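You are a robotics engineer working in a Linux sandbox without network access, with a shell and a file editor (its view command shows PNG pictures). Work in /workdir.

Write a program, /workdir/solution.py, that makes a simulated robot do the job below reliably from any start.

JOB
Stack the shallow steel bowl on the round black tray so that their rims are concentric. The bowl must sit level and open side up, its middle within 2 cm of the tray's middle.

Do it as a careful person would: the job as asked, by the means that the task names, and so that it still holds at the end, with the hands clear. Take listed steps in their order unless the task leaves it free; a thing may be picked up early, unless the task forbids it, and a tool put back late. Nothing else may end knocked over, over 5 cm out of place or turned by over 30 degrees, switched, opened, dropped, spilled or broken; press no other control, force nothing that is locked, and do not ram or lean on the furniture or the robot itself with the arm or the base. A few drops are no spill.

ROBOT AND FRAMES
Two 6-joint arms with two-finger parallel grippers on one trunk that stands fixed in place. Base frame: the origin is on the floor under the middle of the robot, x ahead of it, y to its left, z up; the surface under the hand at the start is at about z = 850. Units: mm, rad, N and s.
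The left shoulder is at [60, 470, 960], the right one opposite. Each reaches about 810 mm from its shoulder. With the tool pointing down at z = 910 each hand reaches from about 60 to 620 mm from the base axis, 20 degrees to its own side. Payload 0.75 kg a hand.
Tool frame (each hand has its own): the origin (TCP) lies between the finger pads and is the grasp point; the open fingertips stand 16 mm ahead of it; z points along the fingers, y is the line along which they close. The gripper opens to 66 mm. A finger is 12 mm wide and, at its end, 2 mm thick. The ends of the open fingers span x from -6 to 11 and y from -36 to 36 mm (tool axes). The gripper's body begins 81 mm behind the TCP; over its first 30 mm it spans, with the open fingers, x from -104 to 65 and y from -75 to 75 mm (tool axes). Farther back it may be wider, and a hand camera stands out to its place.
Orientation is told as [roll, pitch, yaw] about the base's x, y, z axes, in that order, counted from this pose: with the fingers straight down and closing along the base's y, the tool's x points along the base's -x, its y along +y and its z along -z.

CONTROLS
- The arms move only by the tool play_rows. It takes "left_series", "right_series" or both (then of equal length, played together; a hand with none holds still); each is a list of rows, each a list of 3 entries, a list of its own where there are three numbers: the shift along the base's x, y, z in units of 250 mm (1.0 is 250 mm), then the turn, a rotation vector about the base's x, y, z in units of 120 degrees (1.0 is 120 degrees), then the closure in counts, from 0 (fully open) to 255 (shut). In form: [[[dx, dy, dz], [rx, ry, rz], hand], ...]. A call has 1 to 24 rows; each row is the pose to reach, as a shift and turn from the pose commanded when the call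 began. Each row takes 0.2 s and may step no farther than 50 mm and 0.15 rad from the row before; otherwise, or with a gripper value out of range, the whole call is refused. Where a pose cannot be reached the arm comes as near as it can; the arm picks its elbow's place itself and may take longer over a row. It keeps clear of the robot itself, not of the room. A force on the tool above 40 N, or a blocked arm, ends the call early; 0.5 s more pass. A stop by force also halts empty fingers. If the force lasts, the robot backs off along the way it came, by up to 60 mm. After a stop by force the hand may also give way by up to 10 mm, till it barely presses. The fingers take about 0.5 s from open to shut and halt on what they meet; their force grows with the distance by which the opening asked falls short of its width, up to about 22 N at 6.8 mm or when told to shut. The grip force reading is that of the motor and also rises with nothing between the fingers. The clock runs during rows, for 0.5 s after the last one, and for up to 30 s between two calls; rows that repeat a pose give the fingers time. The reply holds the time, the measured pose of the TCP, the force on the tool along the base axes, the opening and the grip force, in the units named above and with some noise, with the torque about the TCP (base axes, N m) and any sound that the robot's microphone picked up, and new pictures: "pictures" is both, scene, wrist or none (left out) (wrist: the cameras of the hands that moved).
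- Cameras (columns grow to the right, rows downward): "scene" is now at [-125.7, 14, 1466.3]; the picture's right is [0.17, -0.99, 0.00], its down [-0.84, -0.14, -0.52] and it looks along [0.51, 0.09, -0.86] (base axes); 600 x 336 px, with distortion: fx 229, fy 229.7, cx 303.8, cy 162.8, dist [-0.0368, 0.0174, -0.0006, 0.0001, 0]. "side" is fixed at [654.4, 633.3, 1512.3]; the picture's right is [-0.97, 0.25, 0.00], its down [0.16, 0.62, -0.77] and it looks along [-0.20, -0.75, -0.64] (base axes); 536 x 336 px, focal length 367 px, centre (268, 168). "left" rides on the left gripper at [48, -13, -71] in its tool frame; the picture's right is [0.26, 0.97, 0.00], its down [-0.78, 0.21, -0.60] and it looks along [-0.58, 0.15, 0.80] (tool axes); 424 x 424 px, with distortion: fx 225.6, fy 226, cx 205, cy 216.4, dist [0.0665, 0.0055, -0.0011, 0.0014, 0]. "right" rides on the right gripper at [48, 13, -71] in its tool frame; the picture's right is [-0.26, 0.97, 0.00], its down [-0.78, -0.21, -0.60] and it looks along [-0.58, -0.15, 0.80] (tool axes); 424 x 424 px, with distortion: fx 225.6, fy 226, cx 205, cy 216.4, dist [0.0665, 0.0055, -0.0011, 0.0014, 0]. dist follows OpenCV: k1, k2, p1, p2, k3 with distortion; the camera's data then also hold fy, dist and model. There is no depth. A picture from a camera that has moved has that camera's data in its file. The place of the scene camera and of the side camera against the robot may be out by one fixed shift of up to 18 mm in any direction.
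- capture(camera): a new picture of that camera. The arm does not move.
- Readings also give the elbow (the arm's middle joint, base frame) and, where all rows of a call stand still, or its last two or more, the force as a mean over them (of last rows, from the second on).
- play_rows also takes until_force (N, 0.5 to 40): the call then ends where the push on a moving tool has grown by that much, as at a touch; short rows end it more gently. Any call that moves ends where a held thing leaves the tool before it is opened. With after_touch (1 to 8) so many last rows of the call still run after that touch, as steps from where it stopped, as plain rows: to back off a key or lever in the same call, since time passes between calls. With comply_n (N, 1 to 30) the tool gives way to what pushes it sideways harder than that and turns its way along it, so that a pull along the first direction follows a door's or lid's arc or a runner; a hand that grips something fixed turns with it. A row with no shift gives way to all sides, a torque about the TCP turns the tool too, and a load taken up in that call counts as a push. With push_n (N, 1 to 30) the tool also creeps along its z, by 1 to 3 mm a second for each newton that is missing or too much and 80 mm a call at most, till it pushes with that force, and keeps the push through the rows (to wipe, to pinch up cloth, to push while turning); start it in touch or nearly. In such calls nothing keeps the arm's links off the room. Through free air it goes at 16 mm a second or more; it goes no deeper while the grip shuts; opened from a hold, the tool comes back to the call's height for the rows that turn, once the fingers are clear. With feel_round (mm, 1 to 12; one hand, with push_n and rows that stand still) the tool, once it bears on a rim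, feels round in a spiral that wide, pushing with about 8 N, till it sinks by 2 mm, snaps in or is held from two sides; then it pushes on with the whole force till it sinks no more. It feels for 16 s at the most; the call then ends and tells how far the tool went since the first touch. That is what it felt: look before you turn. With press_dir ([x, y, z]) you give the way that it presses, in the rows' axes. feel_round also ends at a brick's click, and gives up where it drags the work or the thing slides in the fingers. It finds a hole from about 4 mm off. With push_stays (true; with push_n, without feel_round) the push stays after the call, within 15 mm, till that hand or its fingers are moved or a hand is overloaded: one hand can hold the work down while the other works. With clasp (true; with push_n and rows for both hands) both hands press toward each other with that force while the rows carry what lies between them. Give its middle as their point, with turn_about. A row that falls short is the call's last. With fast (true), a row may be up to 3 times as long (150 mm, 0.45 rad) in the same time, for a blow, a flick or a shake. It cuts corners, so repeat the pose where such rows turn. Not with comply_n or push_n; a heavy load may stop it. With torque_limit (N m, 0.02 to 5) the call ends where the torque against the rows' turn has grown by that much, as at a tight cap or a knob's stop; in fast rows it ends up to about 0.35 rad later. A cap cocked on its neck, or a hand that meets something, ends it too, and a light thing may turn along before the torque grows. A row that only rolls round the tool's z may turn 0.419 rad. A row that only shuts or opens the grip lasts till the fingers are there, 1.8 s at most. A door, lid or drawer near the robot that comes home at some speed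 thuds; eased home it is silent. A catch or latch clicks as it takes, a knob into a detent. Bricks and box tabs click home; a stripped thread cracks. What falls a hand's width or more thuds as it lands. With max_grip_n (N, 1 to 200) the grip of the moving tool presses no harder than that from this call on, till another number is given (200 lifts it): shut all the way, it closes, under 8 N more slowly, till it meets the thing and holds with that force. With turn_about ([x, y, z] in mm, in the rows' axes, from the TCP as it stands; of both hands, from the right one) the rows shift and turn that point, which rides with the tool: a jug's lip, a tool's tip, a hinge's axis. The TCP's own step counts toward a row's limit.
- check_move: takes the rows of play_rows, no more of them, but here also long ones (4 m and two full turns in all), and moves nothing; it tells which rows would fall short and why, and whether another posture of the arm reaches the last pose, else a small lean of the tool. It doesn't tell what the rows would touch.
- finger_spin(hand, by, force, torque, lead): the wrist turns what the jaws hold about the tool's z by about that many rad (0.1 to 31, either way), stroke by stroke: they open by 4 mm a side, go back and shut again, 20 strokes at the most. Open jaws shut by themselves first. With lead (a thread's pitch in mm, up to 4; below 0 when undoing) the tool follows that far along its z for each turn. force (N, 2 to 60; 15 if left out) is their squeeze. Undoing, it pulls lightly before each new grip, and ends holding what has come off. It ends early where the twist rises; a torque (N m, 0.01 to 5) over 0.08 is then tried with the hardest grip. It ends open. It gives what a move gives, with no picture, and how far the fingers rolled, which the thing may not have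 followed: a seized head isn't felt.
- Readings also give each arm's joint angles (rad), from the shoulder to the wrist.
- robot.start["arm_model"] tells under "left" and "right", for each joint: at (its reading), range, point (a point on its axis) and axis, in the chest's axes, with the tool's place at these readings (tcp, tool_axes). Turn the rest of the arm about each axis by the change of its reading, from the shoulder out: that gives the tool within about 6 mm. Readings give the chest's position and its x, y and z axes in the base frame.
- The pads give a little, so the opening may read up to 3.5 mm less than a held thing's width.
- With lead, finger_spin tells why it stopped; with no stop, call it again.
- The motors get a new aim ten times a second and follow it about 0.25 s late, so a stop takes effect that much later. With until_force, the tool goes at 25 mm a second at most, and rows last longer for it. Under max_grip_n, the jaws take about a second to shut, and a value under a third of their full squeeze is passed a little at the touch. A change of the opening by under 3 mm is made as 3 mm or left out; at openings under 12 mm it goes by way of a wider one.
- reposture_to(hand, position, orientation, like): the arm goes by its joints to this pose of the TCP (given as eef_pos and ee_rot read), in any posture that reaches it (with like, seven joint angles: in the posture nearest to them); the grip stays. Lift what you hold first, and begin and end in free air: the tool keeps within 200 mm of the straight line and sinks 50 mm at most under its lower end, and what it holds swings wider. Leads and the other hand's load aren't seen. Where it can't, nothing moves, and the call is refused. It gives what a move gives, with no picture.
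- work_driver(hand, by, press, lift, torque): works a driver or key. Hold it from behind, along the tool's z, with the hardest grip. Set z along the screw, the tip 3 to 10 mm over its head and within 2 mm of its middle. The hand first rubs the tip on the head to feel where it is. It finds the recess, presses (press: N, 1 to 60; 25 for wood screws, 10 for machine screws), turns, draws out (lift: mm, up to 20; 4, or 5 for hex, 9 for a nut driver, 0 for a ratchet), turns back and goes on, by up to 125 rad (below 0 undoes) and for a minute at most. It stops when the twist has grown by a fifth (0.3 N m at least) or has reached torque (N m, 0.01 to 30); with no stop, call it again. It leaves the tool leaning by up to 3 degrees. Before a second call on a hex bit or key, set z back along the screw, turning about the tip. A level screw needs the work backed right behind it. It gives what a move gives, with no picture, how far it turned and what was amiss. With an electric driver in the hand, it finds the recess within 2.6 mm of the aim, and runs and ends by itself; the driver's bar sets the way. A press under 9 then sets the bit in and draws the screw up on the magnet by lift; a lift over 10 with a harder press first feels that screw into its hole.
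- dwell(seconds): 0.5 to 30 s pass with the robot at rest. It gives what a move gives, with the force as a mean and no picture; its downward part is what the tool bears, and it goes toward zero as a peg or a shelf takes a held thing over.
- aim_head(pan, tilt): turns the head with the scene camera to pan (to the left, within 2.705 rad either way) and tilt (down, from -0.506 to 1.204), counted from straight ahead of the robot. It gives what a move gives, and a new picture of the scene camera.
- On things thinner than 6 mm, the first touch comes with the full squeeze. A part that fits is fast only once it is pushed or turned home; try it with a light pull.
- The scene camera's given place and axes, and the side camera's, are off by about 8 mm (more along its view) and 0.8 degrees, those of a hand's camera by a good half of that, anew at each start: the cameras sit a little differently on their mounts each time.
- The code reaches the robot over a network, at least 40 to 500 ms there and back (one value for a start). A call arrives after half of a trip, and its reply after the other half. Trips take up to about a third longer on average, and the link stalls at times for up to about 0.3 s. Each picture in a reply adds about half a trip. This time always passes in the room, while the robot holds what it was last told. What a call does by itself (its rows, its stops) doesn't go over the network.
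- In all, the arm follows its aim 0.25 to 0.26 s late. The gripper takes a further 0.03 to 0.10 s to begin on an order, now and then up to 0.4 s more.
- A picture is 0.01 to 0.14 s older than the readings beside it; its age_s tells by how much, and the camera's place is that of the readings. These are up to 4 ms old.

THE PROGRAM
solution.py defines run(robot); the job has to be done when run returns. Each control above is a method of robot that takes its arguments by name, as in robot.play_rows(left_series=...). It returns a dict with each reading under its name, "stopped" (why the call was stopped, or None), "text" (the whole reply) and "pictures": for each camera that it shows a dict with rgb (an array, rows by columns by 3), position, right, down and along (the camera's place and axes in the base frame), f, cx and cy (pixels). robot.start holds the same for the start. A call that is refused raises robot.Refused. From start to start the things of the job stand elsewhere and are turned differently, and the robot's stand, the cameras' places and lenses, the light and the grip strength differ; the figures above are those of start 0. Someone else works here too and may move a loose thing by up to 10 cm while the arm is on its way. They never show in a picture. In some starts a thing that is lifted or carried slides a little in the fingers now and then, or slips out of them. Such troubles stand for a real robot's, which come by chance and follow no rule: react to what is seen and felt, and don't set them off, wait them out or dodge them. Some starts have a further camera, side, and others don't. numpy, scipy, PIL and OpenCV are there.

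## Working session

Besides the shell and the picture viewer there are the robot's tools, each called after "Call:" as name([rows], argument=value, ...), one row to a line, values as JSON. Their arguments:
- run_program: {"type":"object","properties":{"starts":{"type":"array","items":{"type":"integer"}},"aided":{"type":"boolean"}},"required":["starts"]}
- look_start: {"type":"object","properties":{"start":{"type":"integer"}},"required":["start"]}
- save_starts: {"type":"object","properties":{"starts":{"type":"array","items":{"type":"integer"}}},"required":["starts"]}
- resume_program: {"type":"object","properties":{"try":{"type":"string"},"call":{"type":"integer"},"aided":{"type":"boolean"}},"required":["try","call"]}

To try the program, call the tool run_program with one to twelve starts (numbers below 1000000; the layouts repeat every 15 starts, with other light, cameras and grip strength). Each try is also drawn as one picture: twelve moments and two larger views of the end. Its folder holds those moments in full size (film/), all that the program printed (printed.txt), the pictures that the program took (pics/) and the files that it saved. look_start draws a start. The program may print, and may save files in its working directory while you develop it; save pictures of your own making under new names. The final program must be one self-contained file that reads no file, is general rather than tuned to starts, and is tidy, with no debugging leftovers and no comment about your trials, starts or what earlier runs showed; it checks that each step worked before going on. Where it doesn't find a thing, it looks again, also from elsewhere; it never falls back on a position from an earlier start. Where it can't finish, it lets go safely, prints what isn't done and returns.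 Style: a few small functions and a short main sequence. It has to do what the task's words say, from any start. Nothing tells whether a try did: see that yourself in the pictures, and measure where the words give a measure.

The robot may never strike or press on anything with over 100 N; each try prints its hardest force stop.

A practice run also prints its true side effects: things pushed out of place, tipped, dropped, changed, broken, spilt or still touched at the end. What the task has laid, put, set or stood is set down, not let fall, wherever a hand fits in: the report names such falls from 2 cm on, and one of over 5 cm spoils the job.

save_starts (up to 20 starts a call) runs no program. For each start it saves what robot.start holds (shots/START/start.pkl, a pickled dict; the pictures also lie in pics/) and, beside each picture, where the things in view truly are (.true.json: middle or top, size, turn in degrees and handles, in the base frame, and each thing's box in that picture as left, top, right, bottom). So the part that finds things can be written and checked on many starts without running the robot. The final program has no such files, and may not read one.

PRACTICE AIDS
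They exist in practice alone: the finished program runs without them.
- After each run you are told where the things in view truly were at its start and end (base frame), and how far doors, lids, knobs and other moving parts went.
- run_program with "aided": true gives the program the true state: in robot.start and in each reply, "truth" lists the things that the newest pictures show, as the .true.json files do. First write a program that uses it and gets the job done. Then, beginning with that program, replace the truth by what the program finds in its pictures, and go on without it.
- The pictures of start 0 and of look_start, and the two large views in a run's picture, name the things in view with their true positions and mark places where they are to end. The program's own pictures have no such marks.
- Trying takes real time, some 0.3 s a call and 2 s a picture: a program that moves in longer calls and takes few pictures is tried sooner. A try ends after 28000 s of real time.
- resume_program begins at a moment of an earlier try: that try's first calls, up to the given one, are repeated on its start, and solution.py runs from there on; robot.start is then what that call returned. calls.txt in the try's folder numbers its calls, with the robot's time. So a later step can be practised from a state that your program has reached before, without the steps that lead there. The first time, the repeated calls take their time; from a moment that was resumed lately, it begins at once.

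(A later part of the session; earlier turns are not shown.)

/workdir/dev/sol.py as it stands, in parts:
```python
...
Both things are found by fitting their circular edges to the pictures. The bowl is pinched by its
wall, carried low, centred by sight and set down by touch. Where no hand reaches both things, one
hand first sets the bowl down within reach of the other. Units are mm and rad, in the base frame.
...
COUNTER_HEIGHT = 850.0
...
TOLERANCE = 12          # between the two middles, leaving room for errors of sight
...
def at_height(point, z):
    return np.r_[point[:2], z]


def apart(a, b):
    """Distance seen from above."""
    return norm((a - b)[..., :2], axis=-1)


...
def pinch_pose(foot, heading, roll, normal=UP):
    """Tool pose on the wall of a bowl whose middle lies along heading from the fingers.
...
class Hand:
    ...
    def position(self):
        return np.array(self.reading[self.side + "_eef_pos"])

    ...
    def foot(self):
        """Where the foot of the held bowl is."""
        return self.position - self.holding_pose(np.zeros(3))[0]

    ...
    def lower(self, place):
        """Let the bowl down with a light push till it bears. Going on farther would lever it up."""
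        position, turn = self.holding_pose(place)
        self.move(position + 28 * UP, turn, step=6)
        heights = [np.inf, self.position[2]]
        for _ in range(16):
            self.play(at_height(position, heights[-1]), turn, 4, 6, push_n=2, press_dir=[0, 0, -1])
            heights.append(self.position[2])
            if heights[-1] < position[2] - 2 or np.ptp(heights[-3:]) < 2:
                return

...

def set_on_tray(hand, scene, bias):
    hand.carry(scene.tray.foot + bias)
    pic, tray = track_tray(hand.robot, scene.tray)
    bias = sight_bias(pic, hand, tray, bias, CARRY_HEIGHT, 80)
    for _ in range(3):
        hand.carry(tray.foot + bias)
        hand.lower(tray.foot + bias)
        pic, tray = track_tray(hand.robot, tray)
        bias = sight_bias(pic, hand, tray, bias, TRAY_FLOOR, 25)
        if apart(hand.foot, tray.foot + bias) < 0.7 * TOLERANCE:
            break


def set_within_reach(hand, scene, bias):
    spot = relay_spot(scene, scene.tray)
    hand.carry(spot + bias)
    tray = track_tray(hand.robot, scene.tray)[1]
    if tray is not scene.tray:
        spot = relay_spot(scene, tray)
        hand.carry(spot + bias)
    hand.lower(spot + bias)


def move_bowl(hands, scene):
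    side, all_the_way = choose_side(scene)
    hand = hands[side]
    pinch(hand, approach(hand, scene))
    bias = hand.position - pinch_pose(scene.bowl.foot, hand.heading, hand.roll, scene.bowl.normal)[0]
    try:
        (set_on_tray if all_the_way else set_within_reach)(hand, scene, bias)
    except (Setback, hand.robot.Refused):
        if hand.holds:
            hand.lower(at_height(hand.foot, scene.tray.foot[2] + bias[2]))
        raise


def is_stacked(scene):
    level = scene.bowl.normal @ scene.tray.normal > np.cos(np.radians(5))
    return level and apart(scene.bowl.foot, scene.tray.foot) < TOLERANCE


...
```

```bash
cd /workdir && for d in runs/011_*; do echo "== $d"; grep "set_grip\|FELT\|####\|bowl scene span (\|bowl scene span 260\|!!" $d/log.txt | cut -c1-175; done
```

```text
== runs/011_start0
   find bowl scene span (350, 650) foot [ 378.6 -257.2  849. ] d [-121.4 -257.2   -1. ] lean [ 0.1 -0. ] score 0.41
  27.5 r _p<set_grip                at [ 318. -308.  890.] err [ 0.4  0.3 -0.5] 0.3deg F [-0.7, -1.6, 3.5] gap 3.3 slide 0 TRUE [392.0, -253.0, 876.0] low -1.0 tilt 0
   FELT right lower beyond 3.6
  70.0 r _p<set_grip                at [ 273. -103.  888.] err [ 0.2 -0.7 -1.1] 0.2deg F [3.6, 1.7, 5.7] gap 50.6 slide 0 TRUE [314.0, -15.0, 876.0] low 0.0 tilt 0
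   find bowl scene span (350, 650) foot [309.7 -17.3 847.5] d [-190.3  -17.3   -0.7] lean [ 0.1 -0. ] score 0.53
  96.3 l _p<set_grip                at [285.  60. 892.] err [ 0.5 -0.3  0.2] 0.2deg F [-3.9, 9.7, 1.0] gap 2.4 slide 0 TRUE [318.0, -24.0, 876.0] low 0.0 tilt 0
######## leave on rim 135
   FELT left lower beyond -3.0
 131.0 l _p<set_grip                at [393. 111. 915.] err [-0.2 -0.1 -0.1] 0.2deg F [-2.0, 1.4, -1.5] gap 50.4 slide 0 TRUE [452.0, 43.0, 892.0] low -9.0 tilt 15
   find bowl scene span (350, 650) foot [450.3  24.2 850. ] d [-49.7  24.2  -0.1] lean [0. 0.] score 0.25
   find bowl scene span 260 foot [450.1  33.5 860.3] d [-1.058e+02 -7.520e+01  1.000e-01] lean [11.6  7.1] score 0.36
 156.3 l _p<set_grip                at [388.  96. 915.] err [ 1.1 -0.9 -0.4] 0.4deg F [-11.5, 12.5, -0.4] gap 2.9 slide 0 TRUE [452.0, 35.0, 895.0] low -1.0 tilt 11
######## leave on rim 165
   FELT left lower beyond 4.6
 182.2 l _p<set_grip                at [357. 114. 912.] err [ 0.2  0.1 -1.1] 0.2deg F [2.9, -3.8, 6.0] gap 50.4 slide 0 TRUE [391.0, 28.0, 894.0] low -29.0 tilt 23
   find bowl scene span (350, 650) foot [396.4  22.5 849.4] d [-103.6   22.5    0. ] lean [-0. -0.] score 0.34
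 207.4 l _p<set_grip                at [343. 100. 907.] err [ 0.8 -0.2  0.2] 0.4deg F [-5.8, 8.8, 2.2] gap 2.4 slide 0 TRUE [390.0, 24.0, 895.0] low -31.0 tilt 24
######## leave on rim 200
   FELT left lower beyond 5.5
 231.1 l _p<set_grip                at [328.  96. 925.] err [ 0.1  0.3 -0.5] 0.1deg F [-0.5, 0.9, 3.1] gap 50.2 slide 0 TRUE [365.0, 14.0, 888.0] low -20.0 tilt 15
   find bowl scene span (350, 650) foot [365.2   9.1 848. ] d [-1.348e+02  9.100e+00 -1.000e-01] lean [-0. -0.] score 0.37
 257.0 l _p<set_grip                at [324.  87. 907.] err [ 0.6 -0.1  0.3] 0.5deg F [-4.5, 7.2, 0.8] gap 2.4 slide 0 TRUE [366.0, 7.0, 888.0] low -21.0 tilt 15
   FELT left lower beyond 3.1
   FELT left lower beyond 7.2
   FELT left lower beyond 5.3
 347.1 l _p<set_grip                at [492. 178. 902.] err [-0.5  0.5 -1.2] 0.1deg F [2.4, -1.1, 0.8] gap 50.4 slide 0 TRUE [560.0, 120.0, 880.0] low 4.0 tilt 0
   find bowl scene span (350, 650) foot [555.6 110.8 851. ] d [ 55.6 110.8   1. ] lean [-0.1 -0. ] score 0.37
== runs/011_start2
   find bowl scene span (350, 650) foot [401.3 -91.7 841.4] d [-98.7 -91.7  -1.1] lean [ 0.1 -0.1] score 0.43
  23.6 l _p<set_grip                at [358. -21. 890.] err [ 2.  -1.5  0.3] 0.6deg F [0.3, -2.2, 4.1] gap 2.3 slide 0 TRUE [410.0, -89.0, 877.0] low -1.0 tilt 1
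######## leave on rim 135
   FELT left lower beyond -1.4
  65.5 l _p<set_grip                at [368. 306. 911.] err [-1.2  0.4 -1.9] 0.3deg F [-0.6, 0.5, 5.2] gap 50.8 slide 0 TRUE [450.0, 280.0, 891.0] low -7.0 tilt 14
   find bowl scene span (350, 650) foot [446.4 263.4 849.3] d [-5.360e+01  2.634e+02  1.000e-01] lean [-0.  0.] score 0.27
   find bowl scene span 260 foot [440.3 266.5 858.7] d [ -11.6 -127.7   -0.5] lean [ 1.4 12.4] score 0.42
  90.0 l _p<set_grip                at [360. 314. 911.] err [-0.3  0.1 -1. ] 0.5deg F [-2.0, 1.9, 0.2] gap 2.3 slide 0 TRUE [449.0, 281.0, 891.0] low -7.0 tilt 14
######## leave on rim 165
   FELT left lower beyond 4.8
 117.0 l _p<set_grip                at [356. 275. 925.] err [ 0.  -0.1 -0.4] 0.2deg F [2.7, -1.6, 6.6] gap 50.2 slide 0 TRUE [436.0, 214.0, 893.0] low -26.0 tilt 21
   find bowl scene span (350, 650) foot [437.1 222.7 844.8] d [-62.9 222.7   0.3] lean [-0. -0.] score 0.23
   find bowl scene span 260 foot [429.8 217.7 854.8] d [ -27.6 -182.8    0.2] lean [ -0.  -21.5] score 0.41
 141.7 l _p<set_grip                at [352. 221. 929.] err [ 0.6  0.3 -1.4] 0.2deg F [-2.3, 2.6, 1.7] gap 2.3 slide 0 TRUE [436.0, 213.0, 892.0] low -25.0 tilt 20
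######## leave on rim 200
   FELT left lower beyond 6.6
 168.4 l _p<set_grip                at [370. 246. 926.] err [0.4 0.  0. ] 0.3deg F [1.4, -1.8, 5.1] gap 50.8 slide 0 TRUE [449.0, 196.0, 889.0] low -22.0 tilt 16
   find bowl scene span (350, 650) foot [444.1 195.2 843.9] d [-55.9 195.2   0.2] lean [-0. -0.] score 0.25
   find bowl scene span 260 foot [440.4 197.2 853.4] d [ -17.1 -202.8   -0.3] lean [ -3.6 -11.6] score 0.37
 191.3 l _p<set_grip                at [368. 208. 924.] err [ 1.5  1.4 -1. ] 0.6deg F [-0.6, 0.8, 5.8] gap 2.5 slide 0 TRUE [450.0, 187.0, 892.0] low -27.0 tilt 20
   FELT left lower beyond 4.6
 213.7 l _p<set_grip                at [368. 208. 922.] err [ 1.3 -0.4 -0.3] 0.7deg F [0.9, -3.5, 5.1] gap 50.2 slide 0 TRUE [450.0, 168.0, 881.0] low -8.0 tilt 6
   find bowl scene span (350, 650) foot [444.9 163.9 843.2] d [-5.510e+01  1.639e+02 -1.000e-01] lean [ 0. -0.] score 0.43
 235.4 l _p<set_grip                at [374. 214. 913.] err [-0.1  0.2 -0.9] 0.7deg F [-1.7, 1.5, 3.7] gap 3.1 slide 0 TRUE [450.0, 167.0, 880.0] low -7.0 tilt 5
   FELT left lower beyond 4.6
   FELT left lower beyond 3.6
 308.7 l _p<set_grip                at [343. 423. 911.] err [-0.2  0.1 -0.4] 0.2deg F [-2.2, 1.7, 3.0] gap 50.8 slide 0 TRUE [437.0, 418.0, 880.0] low 4.0 tilt 0
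   find bowl scene span (350, 650) foot [430.3 410.7 843.4] d [-69.7 410.7   0. ] lean [0. 0.] score 0.37
 330.0 l _p<set_grip                at [354. 419. 891.] err [ 0.2  0.3 -0.6] 0.3deg F [1.0, -0.2, 6.4] gap 3.2 slide 0 TRUE [438.0, 417.0, 880.0] low 4.0 tilt 0
   FELT left lower beyond 1.3
 370.4 l _p<set_grip                at [374. 413. 887.] err [-2.1 -0.1 -3.3] 0.5deg F [-1.1, -0.1, 5.5] gap 50.0 slide 0 TRUE [462.0, 410.0, 880.0] low 4.0 tilt 0
   find bowl scene span (350, 650) foot [456.6 401.4 843.4] d [-43.4 401.4   0.8] lean [-0.1 -0.1] score 0.40
== runs/011_start5
   find bowl scene span (350, 650) foot [386.4 -32.1 845.8] d [-113.6  -32.1   -1.3] lean [ 0.2 -0. ] score 0.56
  22.1 l _p<set_grip                at [346.  46. 891.] err [ 1.  -0.6  0.4] 0.4deg F [-5.1, 6.4, 1.7] gap 2.5 slide 0 TRUE [388.0, -31.0, 876.0] low -1.0 tilt 1
######## leave on rim 135
   FELT left lower beyond 0.6
  55.8 l _p<set_grip                at [416. 238. 910.] err [-0.7  1.6 -2.8] 1.1deg F [1.5, 0.5, 3.5] gap 50.6 slide 0 TRUE [489.0, 188.0, 893.0] low -18.0 tilt 16
   find bowl scene span (350, 650) foot [488.2 195.6 854.9] d [-1.180e+01  1.956e+02  1.000e-01] lean [-0.  0.] score 0.22
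   find bowl scene span 260 foot [482.  176.1 865. ] d [ -46.1 -126.6    0.2] lean [ 4.5 14.4] score 0.37
  79.7 l _p<set_grip                at [422. 255. 891.] err [-0.6 -2.   0.1] 0.5deg F [-5.7, 1.7, 2.1] gap 3.8 slide 0 TRUE [488.0, 194.0, 894.0] low -20.0 tilt 17
######## leave on rim 165
   FELT left lower beyond 4.1
 103.0 l _p<set_grip                at [392. 213. 909.] err [-0.2 -0.4 -1.7] 0.2deg F [0.7, -0.9, 5.9] gap 50.6 slide 0 TRUE [464.0, 164.0, 900.0] low 22.0 tilt 1
   find bowl scene span (350, 650) foot [479.2 163.  851.7] d [-20.8 163.    0.9] lean [-0. -0.] score 0.35
 129.7 l _p<set_grip                at [418. 220. 897.] err [ 5.8  0.7 -1.9] 1.3deg F [-1.8, 4.2, 12.6] gap 9.7 slide 0 TRUE [471.0, 163.0, 902.0] low -4.0 tilt 14
######## leave on rim 200
   FELT left lower beyond -1.7
 188.2 l _p<set_grip                at [387. 176. 914.] err [ 0.3  1.2 -1.5] 0.6deg F [-4.4, 3.0, 2.2] gap 51.0 slide 0 TRUE [438.0, 115.0, 888.0] low -16.0 tilt 15
   find bowl scene span (350, 650) foot [442.7 112.7 847.5] d [-57.3 112.7  -0. ] lean [-0. -0.] score 0.27
   find bowl scene span 260 foot [439.3 117.1 859.1] d [-101.6 -185.9    1.6] lean [ -6.2 -10. ] score 0.46
 208.2 l _p<set_grip                at [374. 173. 905.] err [ 0.3 -0.7 -0.1] 0.6deg F [-2.4, -0.3, 4.1] gap 2.5 slide 0 TRUE [437.0, 117.0, 889.0] low -10.0 tilt 14
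   FELT left lower beyond 1.1
 251.3 l _p<set_grip                at [456. 336. 886.] err [-1.5  1.1 -4.9] 1.2deg F [1.8, -2.0, 6.2] gap 50.4 slide 0 TRUE [542.0, 311.0, 880.0] low 4.0 tilt 0
   find bowl scene span (350, 650) foot [541.1 305.1 848.1] d [ 41.1 305.1   0.6] lean [-0.1 -0.1] score 0.41
== runs/011_start8
   find bowl scene span (350, 650) foot [ 394.8 -212.7  846.6] d [-105.2 -212.7    0.6] lean [-0.1  0.1] score 0.44
  19.7 r _p<set_grip                at [ 332. -268.  889.] err [ 0.2 -1.4 -1.2] 0.3deg F [0.2, -0.5, 2.8] gap 3.1 slide 0 TRUE [399.0, -211.0, 877.0] low -3.0 tilt 2
   FELT right lower beyond 0.2
  50.0 r _p<set_grip                at [ 308. -113.  886.] err [-1.   0.  -0.7] 0.6deg F [-0.1, 1.4, 3.7] gap 50.2 slide 0 TRUE [356.0, -38.0, 876.0] low 0.0 tilt 0
   find bowl scene span (350, 650) foot [345.6 -31.2 845.1] d [-154.4  -31.2   -0.7] lean [ 0.1 -0. ] score 0.49
  74.9 l _p<set_grip                at [314.  32. 892.] err [-0.4  0.  -0.5] 0.5deg F [1.9, -1.8, 6.0] gap 2.6 slide 0 TRUE [350.0, -44.0, 876.0] low 0.0 tilt 0
######## leave on rim 135
   FELT left lower beyond 3.6
 101.3 l _p<set_grip                at [376. 138. 911.] err [-0.1  1.3 -2.4] 0.4deg F [2.5, -0.2, 5.0] gap 50.4 slide 0 TRUE [435.0, 80.0, 892.0] low -17.0 tilt 15
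   find bowl scene span (350, 650) foot [428.1  79.8 848.5] d [-71.9  79.8  -0.1] lean [0. 0.] score 0.26
   find bowl scene span 260 foot [425.   84.4 859.3] d [ -71.7 -113.3    0.8] lean [ 9.2 11.3] score 0.42
 125.0 l _p<set_grip                at [394. 154. 907.] err [ 2.2 -0.7  0.9] 0.5deg F [-6.0, 6.2, 3.3] gap 2.3 slide 0 TRUE [428.0, 74.0, 898.0] low -5.0 tilt 13
######## leave on rim 165
   FELT left lower beyond 5.1
 146.1 l _p<set_grip                at [361. 115. 920.] err [ 0.  -1.1 -0.2] 0.5deg F [2.3, -4.3, 3.5] gap 50.7 slide 0 TRUE [398.0, 32.0, 893.0] low -30.0 tilt 22
   find bowl scene span (350, 650) foot [396.3  42.2 846.2] d [-103.7   42.2    0. ] lean [-0. -0.] score 0.26
   find bowl scene span 260 foot [399.6  47.8 856.7] d [ -99.5 -151.2    0.6] lean [-9.  -8.2] score 0.34
 167.7 l _p<set_grip                at [321.  89. 903.] err [ 2.1  0.2 -0.1] 1.1deg F [2.5, -4.1, 5.3] gap 3.9 slide 0 TRUE [388.0, 24.0, 896.0] low -35.0 tilt 27
######## leave on rim 200
   FELT left lower beyond 3.4
 189.1 l _p<set_grip                at [329.  91. 908.] err [-0.5  0.4 -2.4] 0.3deg F [0.2, -2.0, 4.7] gap 50.2 slide 0 TRUE [372.0, 11.0, 887.0] low -18.0 tilt 14
   find bowl scene span (350, 650) foot [375.5  22.  846.9] d [-1.245e+02  2.200e+01 -1.000e-01] lean [ 0. -0.] score 0.27
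   find bowl scene span 260 foot [363.9  22.6 856. ] d [-132.3 -174.7   -0.9] lean [-9.1 -6.6] score 0.36
 211.1 l _p<set_grip                at [314.  81. 912.] err [1.5 0.7 0.3] 0.4deg F [-3.1, 8.4, 3.1] gap 2.3 slide 0 TRUE [368.0, 8.0, 888.0] low -21.0 tilt 15
   FELT left lower beyond 2.2
   FELT left lower beyond 2.6
 267.8 l _p<set_grip                at [432. 238. 910.] err [-0.2  0.1 -0.5] 0.3deg F [0.2, -0.9, 4.1] gap 50.4 slide 0 TRUE [509.0, 188.0, 880.0] low 4.0 tilt 0
   find bowl scene span (350, 650) foot [496.1 197.4 846.9] d [ -3.9 197.4   0.6] lean [-0.1 -0. ] score 0.40
```

View /workdir/runs/011_start2/film.png

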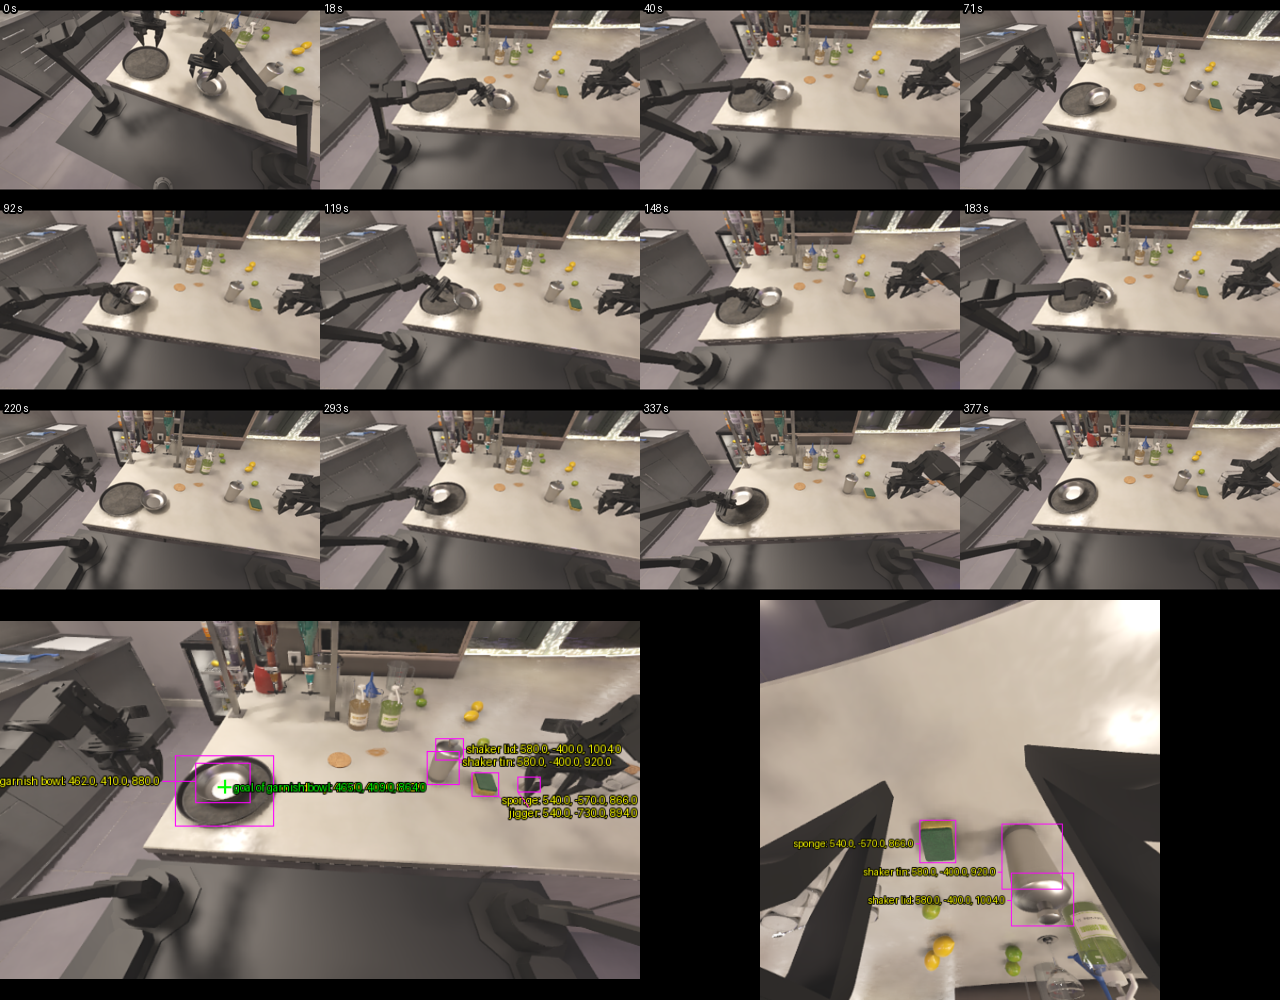

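```bash
cd /workdir && for d in runs/010_* runs/011_*; do echo "== $d"; grep -B1 "FELT" $d/log.txt | grep -v '^--' | sed 's/.*at \[/at [/; s/err.*slide/slide/' | paste - - | cut -c1-175; done; sed -n '/ 235.4 l/,/ 308.7 l/p' runs/011_start2/log.txt | grep -v "^   TRUE\|disc" | cut -c1-180
```

```text
== runs/010_start100
at [346. -95. 894.] slide 6 TRUE [402.0, -26.0, 877.0] low -2.0 tilt 1	   FELT right lower beyond -0.2
at [601. 170. 896.] slide 4 TRUE [675.0, 120.0, 881.0] low 1.0 tilt 2	   FELT left lower beyond -1.0
== runs/010_start102
at [294. -70. 902.] slide 11 TRUE [343.0, 3.0, 876.0] low -1.0 tilt 1	   FELT right lower beyond -0.7
at [437. 275. 894.] slide 3 TRUE [516.0, 241.0, 881.0] low 2.0 tilt 2	   FELT left lower beyond -2.0
== runs/010_start113
at [ 315. -125.  890.] slide 3 TRUE [374.0, -62.0, 877.0] low -2.0 tilt 2	   FELT right lower beyond 2.3
at [445. 243. 892.] slide 4 TRUE [511.0, 190.0, 880.0] low 3.0 tilt 0	   FELT left lower beyond 1.3
== runs/010_start115
at [342. -86. 888.] slide 2 TRUE [393.0, -17.0, 878.0] low -3.0 tilt 3	   FELT right lower beyond -0.1
at [597. 158. 896.] slide 5 TRUE [669.0, 106.0, 881.0] low 2.0 tilt 1	   FELT left lower beyond 0.5
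at [594. 170. 895.] slide 5 TRUE [667.0, 120.0, 881.0] low 2.0 tilt 1	   FELT left lower beyond 0.8
== runs/010_start116
at [300. -67. 898.] slide 8 TRUE [335.0, 18.0, 877.0] low -3.0 tilt 2	   FELT right lower beyond -0.7
at [292.  89. 904.] slide 16 TRUE [344.0, 7.0, 876.0] low -1.0 tilt 1	   FELT left lower beyond -0.4
at [462. 290. 899.] slide 8 TRUE [545.0, 253.0, 880.0] low 4.0 tilt 0	   FELT left lower beyond -2.3
== runs/010_start6
at [ 335. -100.  889.] slide 2 TRUE [389.0, -33.0, 877.0] low -1.0 tilt 1	   FELT right lower beyond 2.0
at [356.  53. 904.] slide 17 TRUE [387.0, -43.0, 878.0] low -2.0 tilt 2	   FELT left lower beyond 2.8
at [381. 330. 894.] slide 3 TRUE [454.0, 278.0, 880.0] low 3.0 tilt 0	   FELT left lower beyond -0.5
== runs/011_start0
at [ 273. -102.  890.] slide 4 TRUE [314.0, -15.0, 876.0] low -1.0 tilt 1	   FELT right lower beyond 3.6
at [394. 111. 915.] slide 1 TRUE [447.0, 40.0, 899.0] low 22.0 tilt 1	   FELT left lower beyond -3.0
at [357. 114. 913.] slide 3 TRUE [399.0, 33.0, 901.0] low 19.0 tilt 3	   FELT left lower beyond 4.6
at [327.  95. 926.] slide 6 TRUE [368.0, 16.0, 911.0] low 28.0 tilt 3	   FELT left lower beyond 5.5
at [483. 176. 905.] slide 3 TRUE [550.0, 116.0, 887.0] low 3.0 tilt 4	   FELT left lower beyond 3.1
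at [475. 172. 901.] slide 3 TRUE [540.0, 110.0, 883.0] low 0.0 tilt 3	   FELT left lower beyond 7.2
at [492. 178. 903.] slide 3 TRUE [559.0, 118.0, 885.0] low 2.0 tilt 4	   FELT left lower beyond 5.3
== runs/011_start2
at [369. 305. 913.] slide 3 TRUE [448.0, 274.0, 901.0] low 22.0 tilt 1	   FELT left lower beyond -1.4
at [356. 275. 926.] slide 3 TRUE [438.0, 234.0, 901.0] low 18.0 tilt 4	   FELT left lower beyond 4.8
at [370. 246. 926.] slide 3 TRUE [450.0, 201.0, 903.0] low 18.0 tilt 4	   FELT left lower beyond 6.6
at [367. 209. 922.] slide 14 TRUE [450.0, 179.0, 894.0] low 17.0 tilt 1	   FELT left lower beyond 4.6
at [357. 407. 911.] slide 4 TRUE [451.0, 401.0, 885.0] low 0.0 tilt 4	   FELT left lower beyond 4.6
at [343. 423. 912.] slide 4 TRUE [437.0, 420.0, 886.0] low 1.0 tilt 4	   FELT left lower beyond 3.6
at [376. 413. 890.] slide 2 TRUE [461.0, 410.0, 880.0] low 3.0 tilt 1	   FELT left lower beyond 1.3
== runs/011_start5
at [417. 237. 912.] slide 3 TRUE [486.0, 183.0, 900.0] low 21.0 tilt 1	   FELT left lower beyond 0.6
at [392. 214. 911.] slide 4 TRUE [465.0, 166.0, 900.0] low 15.0 tilt 5	   FELT left lower beyond 4.1
at [387. 175. 916.] slide 0 TRUE [444.0, 117.0, 902.0] low 13.0 tilt 7	   FELT left lower beyond -1.7
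at [458. 335. 891.] slide 4 TRUE [541.0, 311.0, 881.0] low 2.0 tilt 2	   FELT left lower beyond 1.1
== runs/011_start8
at [ 309. -113.  887.] slide 1 TRUE [355.0, -39.0, 878.0] low -4.0 tilt 3	   FELT right lower beyond 0.2
at [376. 136. 914.] slide 7 TRUE [428.0, 70.0, 900.0] low 24.0 tilt 0	   FELT left lower beyond 3.6
at [361. 116. 920.] slide 4 TRUE [410.0, 44.0, 900.0] low 10.0 tilt 6	   FELT left lower beyond 5.1
at [329.  90. 910.] slide 0 TRUE [370.0, 12.0, 892.0] low -4.0 tilt 9	   FELT left lower beyond 3.4
at [415. 234. 911.] slide 13 TRUE [489.0, 180.0, 884.0] low -3.0 tilt 5	   FELT left lower beyond 2.2
at [432. 238. 910.] slide 12 TRUE [508.0, 186.0, 884.0] low -3.0 tilt 5	   FELT left lower beyond 2.6
 235.4 l _p<set_grip                at [374. 214. 913.] err [-0.1  0.2 -0.9] 0.7deg F [-1.7, 1.5, 3.7] gap 3.1 slide 0 TRUE [450.0, 167.0, 880.0] low -7.0 tilt 5
 237.6 l _p<settle                  at [372. 216. 940.] err [ -2.3   1.8 -16.7] 2.2deg F [2.8, -3.9, -9.6] gap 3.1 slide 0 TRUE [450.0, 167.0, 910.0] low 27.0 tilt 4
 238.8 l _p<settle                  at [374. 214. 955.] err [-0.6 -0.7 -0.9] 0.5deg F [-0.1, -1.8, -11.4] gap 3.1 slide 0 TRUE [452.0, 163.0, 929.0] low 44.0 tilt 4
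 240.4 l _p<carry                   at [375. 245. 964.] err [ 2.6 -3.   4.6] 0.9deg F [10.6, -9.0, -2.1] gap 3.1 slide 3 TRUE [457.0, 201.0, 940.0] low 54.0 tilt 4
 242.0 l _p<carry                   at [371. 282. 962.] err [0.4 0.5 2.4] 0.2deg F [11.6, -8.0, -3.6] gap 3.1 slide 4 TRUE [456.0, 245.0, 937.0] low 51.0 tilt 5
 243.6 l _p<carry                   at [370. 315. 962.] err [0.9 0.4 1.8] 0.1deg F [11.6, -6.7, -3.8] gap 3.1 slide 4 TRUE [458.0, 285.0, 936.0] low 50.0 tilt 5
 245.2 l _p<carry                   at [368. 347. 961.] err [-0.7  0.   0.8] 0.1deg F [11.9, -5.8, -2.2] gap 3.1 slide 4 TRUE [458.0, 324.0, 935.0] low 49.0 tilt 5
 246.9 l _p<carry                   at [369. 380. 960.] err [0.7 0.5 0.4] 0.3deg F [12.3, -3.9, -3.4] gap 3.1 slide 4 TRUE [461.0, 365.0, 935.0] low 49.0 tilt 5
 248.5 l _p<carry                   at [368. 411. 961.] err [-1.5 -1.5  0.8] 0.1deg F [12.8, -4.1, -3.2] gap 3.1 slide 4 TRUE [461.0, 403.0, 935.0] low 50.0 tilt 5
 250.1 l _p<settle                  at [367. 413. 961.] err [-1.7  0.7  0.4] 0.1deg F [5.5, -2.5, -3.9] gap 3.1 slide 4 TRUE [461.0, 406.0, 935.0] low 50.0 tilt 5
   find tray scene span 120 foot [457.8 400.9 841.1] d [ 0.6  0.9 -0.2] lean [-0.1 -0.2] score 0.32
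   find bowl scene span 80 foot [468.6 406.6 886.5] d [13.2  6.   0.2] lean [0.1 1.5] score 0.36
 252.0 l _p<carry                   at [359. 409. 960.] err [ 3.   1.  -0.5] 0.4deg F [13.1, -2.6, -3.5] gap 3.1 slide 4 TRUE [453.0, 400.0, 934.0] low 49.0 tilt 5
 253.6 l _p<settle                  at [356. 407. 960.] err [ 0.2 -0.6  0. ] 0.2deg F [13.1, -1.7, -2.8] gap 3.1 slide 4 TRUE [450.0, 398.0, 934.0] low 49.0 tilt 5
 255.1 l _p<lower                   at [354. 408. 951.] err [-2.3  0.5  7.1] 0.9deg F [0.7, -1.7, 5.4] gap 3.1 slide 4 TRUE [448.0, 399.0, 926.0] low 39.0 tilt 5
 257.7 l _p<lower<_f                at [357. 408. 942.] err [ 0.3  0.4 -9.1] 0.4deg F [-0.3, 0.6, 5.8] gap 3.1 slide 4 TRUE [450.0, 400.0, 916.0] low 30.0 tilt 5
 260.3 l _p<lower<_f                at [356. 408. 935.] err [-0.3 -0.1 -6.1] 0.3deg F [0.2, -0.4, 6.1] gap 3.1 slide 4 TRUE [449.0, 399.0, 909.0] low 24.0 tilt 4
 262.9 l _p<lower<_f                at [356. 408. 932.] err [-0.1 -0.3 -2.9] 0.1deg F [0.3, 0.4, 6.2] gap 3.1 slide 4 TRUE [450.0, 399.0, 906.0] low 21.0 tilt 5
 265.6 l _p<lower<_f                at [356. 408. 928.] err [ 0.1  0.1 -4.8] 0.2deg F [-0.1, 0.5, 5.6] gap 3.1 slide 4 TRUE [450.0, 400.0, 901.0] low 16.0 tilt 4
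 268.2 l _p<lower<_f                at [357. 408. 924.] err [ 0.3  0.1 -3.5] 0.2deg F [1.4, 0.9, 5.9] gap 3.1 slide 4 TRUE [450.0, 400.0, 898.0] low 13.0 tilt 4
 270.8 l _p<lower<_f                at [356. 409. 920.] err [ 0.1  0.6 -4.4] 0.3deg F [0.1, 0.0, 6.7] gap 3.1 slide 4 TRUE [450.0, 401.0, 894.0] low 9.0 tilt 4
 273.5 l _p<lower<_f                at [356. 408. 916.] err [-0.6 -0.3 -4.3] 0.2deg F [0.7, -0.5, 5.7] gap 3.1 slide 4 TRUE [449.0, 401.0, 889.0] low 5.0 tilt 4
 276.1 l _p<lower<_f                at [357. 407. 911.] err [ 0.6 -0.6 -4.6] 0.2deg F [0.5, -0.8, 6.6] gap 3.1 slide 4 TRUE [451.0, 401.0, 885.0] low 0.0 tilt 4
   FELT left lower beyond 4.6
   find tray scene span 120 foot [456.4 400.2 841.1] d [-0.7  0.2 -0.2] lean [-0.1 -0.2] score 0.41
   find bowl scene span 25 foot [470.5 380.9 845.5] d [ 12.8 -18.4   0.1] lean [-1.7 -0. ] score 0.31
 278.9 l _p<settle                  at [354. 407. 948.] err [ -3.2  -0.1 -12. ] 1.6deg F [2.5, -1.9, -11.8] gap 3.1 slide 4 TRUE [446.0, 397.0, 920.0] low 36.0 tilt 5
 280.1 l _p<settle                  at [358. 408. 960.] err [ 1.   0.7 -0.2] 0.5deg F [2.0, -2.1, -11.6] gap 3.1 slide 4 TRUE [451.0, 398.0, 934.0] low 48.0 tilt 5
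 281.7 l _p<carry                   at [347. 422. 965.] err [ 4.1 -1.3  5. ] 0.9deg F [11.4, -2.6, -1.4] gap 3.1 slide 4 TRUE [441.0, 416.0, 940.0] low 54.0 tilt 5
 283.3 l _p<settle                  at [343. 424. 962.] err [-0.3  0.9  1.3] 0.3deg F [9.0, -2.6, -4.4] gap 3.1 slide 4 TRUE [436.0, 418.0, 936.0] low 50.0 tilt 5
 284.9 l _p<lower                   at [342. 423. 950.] err [-1.2  0.3  6.4] 0.9deg F [-0.9, -0.2, 6.6] gap 3.1 slide 4 TRUE [436.0, 418.0, 925.0] low 38.0 tilt 5
 287.6 l _p<lower<_f                at [342. 423. 942.] err [-1.  -0.3 -8.1] 0.2deg F [0.0, 0.8, 6.4] gap 3.1 slide 4 TRUE [436.0, 417.0, 915.0] low 30.0 tilt 5
 290.2 l _p<lower<_f                at [343. 423. 937.] err [ 0.2 -0.2 -4.5] 0.2deg F [0.1, 1.1, 6.6] gap 3.1 slide 4 TRUE [437.0, 418.0, 911.0] low 25.0 tilt 5
 292.8 l _p<lower<_f                at [344. 423. 933.] err [ 0.8 -0.  -4. ] 0.5deg F [0.1, 1.5, 5.7] gap 3.1 slide 4 TRUE [438.0, 419.0, 907.0] low 21.0 tilt 5
 295.5 l _p<lower<_f                at [342. 423. 926.] err [-0.4  0.3 -6.6] 0.1deg F [0.3, 1.5, 6.0] gap 3.1 slide 4 TRUE [436.0, 419.0, 900.0] low 15.0 tilt 4
 298.1 l _p<lower<_f                at [343. 423. 923.] err [-0.2  0.3 -3.6] 0.1deg F [0.3, 1.6, 6.2] gap 3.1 slide 4 TRUE [437.0, 419.0, 897.0] low 11.0 tilt 4
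 300.7 l _p<lower<_f                at [343. 423. 919.] err [ 0.2 -0.2 -4. ] 0.1deg F [0.2, 1.0, 6.6] gap 3.1 slide 4 TRUE [437.0, 419.0, 893.0] low 8.0 tilt 4
 303.3 l _p<lower<_f                at [343. 423. 915.] err [ 0.3 -0.2 -3.5] 0.1deg F [0.5, 1.4, 6.4] gap 3.1 slide 4 TRUE [437.0, 419.0, 889.0] low 4.0 tilt 4
 306.0 l _p<lower<_f                at [343. 423. 912.] err [ 0.  -0.1 -3.7] 0.4deg F [0.1, 1.3, 6.5] gap 3.1 slide 4 TRUE [437.0, 420.0, 886.0] low 1.0 tilt 4
   FELT left lower beyond 3.6
   find tray scene span 120 foot [456.7 400.8 841.2] d [-0.4  0.8 -0.1] lean [-0.1 -0.2] score 0.40
   find bowl scene span 25 foot [435.4 418.8 845.5] d [-21.7  18.9   0.1] lean [-0.7  0.5] score 0.31
 308.7 l _p<set_grip                at [343. 423. 911.] err [-0.2  0.1 -0.4] 0.2deg F [-2.2, 1.7, 3.0] gap 50.8 slide 0 TRUE [437.0, 418.0, 880.0] low 4.0 tilt 0
```

```bash
cd /workdir && python - <<'EOF'
s=open('dev/sol.py').read()
def rep(a,b):
    global s
    assert s.count(a)==1,(s.count(a),a)
    s=s.replace(a,b)
rep('''    bias = hand.position - pinch_pose(scene.bowl.foot, hand.heading, hand.roll, scene.bowl.normal)[0]
''','''    seen_pinch = pinch_pose(scene.bowl.foot, hand.heading, hand.roll, scene.bowl.normal)[0]
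    bias = at_height(hand.position - seen_pinch, COUNTER_HEIGHT - scene.tray.foot[2])
''')
rep("hand.lower(at_height(hand.foot, scene.tray.foot[2] + bias[2]))","hand.lower(at_height(hand.foot, COUNTER_HEIGHT))")
rep("heights[-1] < position[2] - 2 or","heights[-1] < position[2] - 3 or")
rep('''def move_bowl(hands, scene):
''','''def move_bowl(hands, scene):
    """Pick the bowl up and set it down, on the tray or on the way there, or at once if in trouble."""
''')
rep('''def set_on_tray(hand, scene, bias):
''','''def set_on_tray(hand, scene, bias):
    """Centre the bowl by sight and lower it, lifting it again if it lands off the middle."""
''')
rep('''def set_within_reach(hand, scene, bias):
''','''def set_within_reach(hand, scene, bias):
    """Lower the bowl onto the counter where the other hand can take it."""
''')
open('dev/sol.py','w').write(s)
EOF
cp dev/sol.py solution.py && python -c "import solution" && awk 'length>105' solution.py; wc -l solution.py; (python -m pyflakes solution.py 2>&1 | head); sed -n '/^def track_tray/,$p' solution.py
```

```text
            print(f"The bowl is {apart(scene.bowl.foot, scene.tray.foot):.0f} mm from the tray's middle.")
524 solution.py
python3.13: No module named pyflakes
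def track_tray(robot, tray):
    """A new scene picture, and the tray, with a new place if it has been moved."""
    pic = robot.capture(camera="scene")["pictures"]["scene"]
    seen = find(pic, TRAY, tray.foot, 120, 2, 0.003, tray.normal)
    if seen.score < 0.2:
        raise Setback("the tray is not where it was")
    return pic, seen if apart(seen.foot, tray.foot) > 12 else tray


def sight_bias(pic, hand, tray, bias, height, span):
    """The offset from the head's measures to the arm's, renewed if the held bowl is seen."""
    expected = at_height(hand.foot - bias, tray.foot[2] + height)
    bowl = find(pic, BOWL, expected, span, 3, 0.06, tray.normal)
    if bowl.score > 0.25 and apart(bowl.foot, expected) < span:
        return at_height(hand.foot - bowl.foot, bias[2])
    return bias


def set_on_tray(hand, scene, bias):
    """Centre the bowl by sight and lower it, lifting it again if it lands off the middle."""
    hand.carry(scene.tray.foot + bias)
    pic, tray = track_tray(hand.robot, scene.tray)
    bias = sight_bias(pic, hand, tray, bias, CARRY_HEIGHT, 80)
    for _ in range(3):
        hand.carry(tray.foot + bias)
        hand.lower(tray.foot + bias)
        pic, tray = track_tray(hand.robot, tray)
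        bias = sight_bias(pic, hand, tray, bias, TRAY_FLOOR, 25)
        if apart(hand.foot, tray.foot + bias) < 0.7 * TOLERANCE:
            break


def set_within_reach(hand, scene, bias):
    """Lower the bowl onto the counter where the other hand can take it."""
    spot = relay_spot(scene, scene.tray)
    hand.carry(spot + bias)
    tray = track_tray(hand.robot, scene.tray)[1]
    if tray is not scene.tray:
        spot = relay_spot(scene, tray)
        hand.carry(spot + bias)
    hand.lower(spot + bias)


def move_bowl(hands, scene):
    """Pick the bowl up and set it down, on the tray or on the way there, or at once if in trouble."""
    side, all_the_way = choose_side(scene)
    hand = hands[side]
    pinch(hand, approach(hand, scene))
    seen_pinch = pinch_pose(scene.bowl.foot, hand.heading, hand.roll, scene.bowl.normal)[0]
    bias = at_height(hand.position - seen_pinch, COUNTER_HEIGHT - scene.tray.foot[2])
    try:
        (set_on_tray if all_the_way else set_within_reach)(hand, scene, bias)
    except (Setback, hand.robot.Refused):
        if hand.holds:
            hand.lower(at_height(hand.foot, COUNTER_HEIGHT))
        raise


def is_stacked(scene):
    level = scene.bowl.normal @ scene.tray.normal > np.cos(np.radians(5))
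    return level and apart(scene.bowl.foot, scene.tray.foot) < TOLERANCE


def clear(hands):
    for hand in hands.values():
        with suppress(Setback, hand.robot.Refused):
            hand.withdraw()


def run(robot):
    hands = {side: Hand(robot, side) for side in SHOULDERS}
    clear(hands)
    for attempt in range(ROUNDS):
        try:
            scene = survey(robot, attempt % 3)
            print(f"The bowl is {apart(scene.bowl.foot, scene.tray.foot):.0f} mm from the tray's middle.")
            if is_stacked(scene):
                print("Done: the bowl stands level in the middle of the tray.")
                return
            move_bowl(hands, scene)
        except (Setback, robot.Refused) as setback:
            print(f"Looking again: {setback}.")
        clear(hands)
    print("Not done: the bowl was not seen standing in the middle of the tray.")
```

```bash
cd /workdir && python - <<'EOF'
s=open('dev/sol.py').read()
def rep(a,b):
    global s
    assert s.count(a)==1,(s.count(a),a)
    s=s.replace(a,b)
rep('''def is_stacked(scene):
    level = scene.bowl.normal @ scene.tray.normal > np.cos(np.radians(5))
    return level and apart(scene.bowl.foot, scene.tray.foot) < TOLERANCE
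''','''def check_stack(scene):
    """Say how far the bowl is from the tray's middle, and tell whether it stands as asked."""
    offset = apart(scene.bowl.foot, scene.tray.foot)
    print(f"The bowl is {offset:.0f} mm from the tray's middle.")
    return offset < TOLERANCE and scene.bowl.normal @ scene.tray.normal > np.cos(np.radians(5))
''')
rep('''            print(f"The bowl is {apart(scene.bowl.foot, scene.tray.foot):.0f} mm from the tray's middle.")
            if is_stacked(scene):
''','''            if check_stack(scene):
''')
rep("wall, carried low, centred by sight and set down by touch.","wall, carried low, centred by sight and let down with a light push.")
rep('''let down with a light push. Where no hand reaches both things, one
hand first sets the bowl down within reach of the other. Units are mm and rad, in the base frame.''','''let down with a light push. Where no hand reaches both things,
one hand first sets the bowl within reach of the other. Units are mm and rad, in the base frame.''')
open('dev/sol.py','w').write(s)
EOF
cp dev/sol.py solution.py && python -c "import solution" && head -12 solution.py && md5sum solution.py
```

```text
"""Set the shallow steel bowl in the middle of the round black tray.

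Both things are found by fitting their circular edges to the pictures. The bowl is pinched by its
wall, carried low, centred by sight and let down with a light push. Where no hand reaches both things,
one hand first sets the bowl within reach of the other. Units are mm and rad, in the base frame.
"""
from collections import namedtuple
from contextlib import suppress
from itertools import product

import cv2
import numpy as np
7b834759b29fa13aa396fbf110d94860  solution.py
```

Call:
run_program(starts=[120,121,122,123,124,125,126,127])

```text
start 120: the program ran to its end; ended at 184 s after 116 calls; force stops 0; side effects: none; picture: runs/012_start120/film.png
truly, at the start (base frame, mm): garnish bowl middle [390.0, -253.0, 876.0], turned -101.0 degrees; round tray middle [561.0, 117.0, 862.0], turned 20.0 degrees; shaker lid middle [580.0, -400.0, 1004.0], turned -90.0 degrees; shaker tin middle [580.0, -400.0, 920.0], turned -90.0 degrees; coaster middle [660.0, -219.0, 853.0], turned -90.0 degrees
truly, at the end (base frame, mm): garnish bowl middle [563.0, 117.0, 880.0], turned -50.0 degrees; round tray middle [562.0, 117.0, 862.0], turned 20.0 degrees; shaker lid middle [580.0, -400.0, 1004.0], turned -90.0 degrees; shaker tin middle [580.0, -400.0, 920.0], turned -90.0 degrees; sponge middle [540.0, -570.0, 866.0]; jigger middle [540.0, -730.0, 894.0], turned -90.0 degrees
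truly, parts that move: gantry curacao push bar slides from 0 (shut) to 12 (open) mm: -0 at the start, -0 to -0 on the way, -0 at the end; gantry whisky push bar slides from 0 (shut) to 12 (open) mm: -0 at the start, -0 to -0 on the way, -0 at the end
The bowl is 408 mm from the tray's middle.
The bowl is 280 mm from the tray's middle.
Looking again: the bowl has slid in the fingers.
The bowl is 242 mm from the tray's middle.
The bowl is 4 mm from the tray's middle.
Done: the bowl stands level in the middle of the tray.

start 121: the program ran to its end; ended at 245 s after 142 calls; force stops 0; side effects: none; picture: runs/012_start121/film.png
truly, at the start (base frame, mm): garnish bowl middle [304.0, -247.0, 876.0], turned -158.0 degrees; round tray middle [416.0, 295.0, 862.0], turned -23.0 degrees; coaster middle [530.0, -150.0, 853.0], turned -90.0 degrees
truly, at the end (base frame, mm): garnish bowl middle [415.0, 291.0, 880.0], turned -108.0 degrees; round tray middle [416.0, 295.0, 862.0], turned -22.0 degrees; shaker lid middle [580.0, -450.0, 1004.0], turned -90.0 degrees; shaker tin middle [580.0, -450.0, 920.0], turned -90.0 degrees; sponge middle [540.0, -620.0, 866.0]
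The bowl is 551 mm from the tray's middle.
Looking again: the bowl has slid in the fingers.
The bowl is 538 mm from the tray's middle.
The bowl is 319 mm from the tray's middle.
Looking again: the bowl has slid in the fingers.
The bowl is 329 mm from the tray's middle.
The bowl is 3 mm from the tray's middle.
Done: the bowl stands level in the middle of the tray.

start 122: the program ran to its end; ended at 148 s after 92 calls; force stops 0; side effects: none; picture: runs/012_start122/film.png
truly, at the start (base frame, mm): garnish bowl middle [412.0, -85.0, 876.0], turned 140.0 degrees; round tray middle [465.0, 409.0, 862.0], turned 132.0 degrees; coaster middle [660.0, -13.0, 853.0], turned -90.0 degrees
truly, at the end (base frame, mm): garnish bowl middle [468.0, 411.0, 880.0], turned -171.0 degrees; round tray middle [465.0, 409.0, 862.0], turned 132.0 degrees; shaker lid middle [580.0, -400.0, 1004.0], turned -90.0 degrees; shaker tin middle [580.0, -400.0, 920.0], turned -90.0 degrees; sponge middle [540.0, -570.0, 866.0]; jigger middle [540.0, -730.0, 894.0], turned -90.0 degrees
The bowl is 497 mm from the tray's middle.
Looking again: the bowl has slid in the fingers.
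The bowl is 341 mm from the tray's middle.
The bowl is 4 mm from the tray's middle.
Done: the bowl stands level in the middle of the tray.

start 123: the program ran to its end; ended at 90 s after 60 calls; force stops 0; side effects: none; picture: runs/012_start123/film.png
truly, at the start (base frame, mm): garnish bowl middle [390.0, -93.0, 876.0], turned 14.0 degrees; round tray middle [441.0, 328.0, 862.0], turned -87.0 degrees
truly, at the end (base frame, mm): garnish bowl middle [447.0, 330.0, 880.0], turned 53.0 degrees; round tray middle [441.0, 328.0, 862.0], turned -87.0 degrees; shaker lid middle [580.0, -400.0, 1004.0], turned -90.0 degrees; shaker tin middle [580.0, -400.0, 920.0], turned -90.0 degrees; sponge middle [540.0, -570.0, 866.0]; jigger middle [540.0, -730.0, 894.0], turned -90.0 degrees
The bowl is 421 mm from the tray's middle.
Looking again: the bowl is not where it was.
The bowl is 341 mm from the tray's middle.
The bowl is 7 mm from the tray's middle.
Done: the bowl stands level in the middle of the tray.

start 124: the program ran to its end; ended at 88 s after 57 calls; force stops 0; side effects: none; picture: runs/012_start124/film.png
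truly, at the start (base frame, mm): garnish bowl middle [318.0, -54.0, 876.0], turned -3.0 degrees; round tray middle [432.0, 324.0, 862.0], turned -80.0 degrees; coaster middle [660.0, -31.0, 853.0], turned -90.0 degrees
truly, at the end (base frame, mm): garnish bowl middle [429.0, 318.0, 880.0], turned 38.0 degrees; round tray middle [432.0, 324.0, 862.0], turned -80.0 degrees; shaker lid middle [580.0, -450.0, 1004.0], turned -90.0 degrees; shaker tin middle [580.0, -450.0, 920.0], turned -90.0 degrees; sponge middle [540.0, -620.0, 866.0]
The bowl is 393 mm from the tray's middle.
The bowl is 5 mm from the tray's middle.
Done: the bowl stands level in the middle of the tray.

start 125: the program ran to its end; ended at 79 s after 57 calls; force stops 0; side effects: none; picture: runs/012_start125/film.png
truly, at the start (base frame, mm): garnish bowl middle [389.0, -28.0, 876.0], turned 14.0 degrees; round tray middle [540.0, 315.0, 862.0], turned 169.0 degrees; coaster middle [660.0, 19.0, 853.0], turned -90.0 degrees
truly, at the end (base frame, mm): garnish bowl middle [534.0, 317.0, 880.0], turned 49.0 degrees; round tray middle [540.0, 315.0, 862.0], turned 169.0 degrees; shaker lid middle [580.0, -450.0, 1004.0], turned -90.0 degrees; shaker tin middle [580.0, -450.0, 920.0], turned -90.0 degrees; sponge middle [540.0, -620.0, 866.0]
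The bowl is 375 mm from the tray's middle.
The bowl is 5 mm from the tray's middle.
Done: the bowl stands level in the middle of the tray.

start 126: the program ran to its end; ended at 158 s after 101 calls; force stops 0; side effects: none; picture: runs/012_start126/film.png
truly, at the start (base frame, mm): garnish bowl middle [389.0, -159.0, 876.0], turned -174.0 degrees; round tray middle [453.0, 280.0, 862.0], turned 12.0 degrees
truly, at the end (base frame, mm): garnish bowl middle [459.0, 277.0, 880.0], turned -121.0 degrees; round tray middle [453.0, 280.0, 862.0], turned 12.0 degrees; shaker lid middle [630.0, -400.0, 1004.0], turned -90.0 degrees; shaker tin middle [630.0, -400.0, 920.0], turned -90.0 degrees; sponge middle [590.0, -570.0, 866.0]
truly, parts that move: bar power switch turns from 0 (shut) to 90 (open) degrees: 90 at the start, 90 to 90 on the way, 90 at the end
The bowl is 440 mm from the tray's middle.
The bowl is 327 mm from the tray's middle.
Looking again: the bowl is not where it was.
The bowl is 424 mm from the tray's middle.
The bowl is 10 mm from the tray's middle.
Done: the bowl stands level in the middle of the tray.

start 127: the program ran to its end; ended at 205 s after 115 calls; force stops 0; side effects: none; picture: runs/012_start127/film.png
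truly, at the start (base frame, mm): garnish bowl middle [348.0, -199.0, 876.0], turned 63.0 degrees; round tray middle [421.0, 305.0, 862.0], turned -155.0 degrees; coaster middle [549.0, -100.0, 853.0], turned -90.0 degrees
truly, at the end (base frame, mm): garnish bowl middle [421.0, 305.0, 880.0], turned 120.0 degrees; round tray middle [421.0, 305.0, 862.0], turned -155.0 degrees; shaker lid middle [580.0, -400.0, 1004.0], turned -90.0 degrees; shaker tin middle [580.0, -400.0, 920.0], turned -90.0 degrees; sponge middle [540.0, -570.0, 866.0]; jigger middle [540.0, -730.0, 894.0], turned -90.0 degrees
The bowl is 508 mm from the tray's middle.
Looking again: the bowl is not where it was.
The bowl is 566 mm from the tray's middle.
Looking again: the bowl has slid in the fingers.
The bowl is 556 mm from the tray's middle.
Looking again: the bowl has slid in the fingers.
The bowl is 350 mm from the tray's middle.
The bowl is 2 mm from the tray's middle.
Done: the bowl stands level in the middle of the tray.
```

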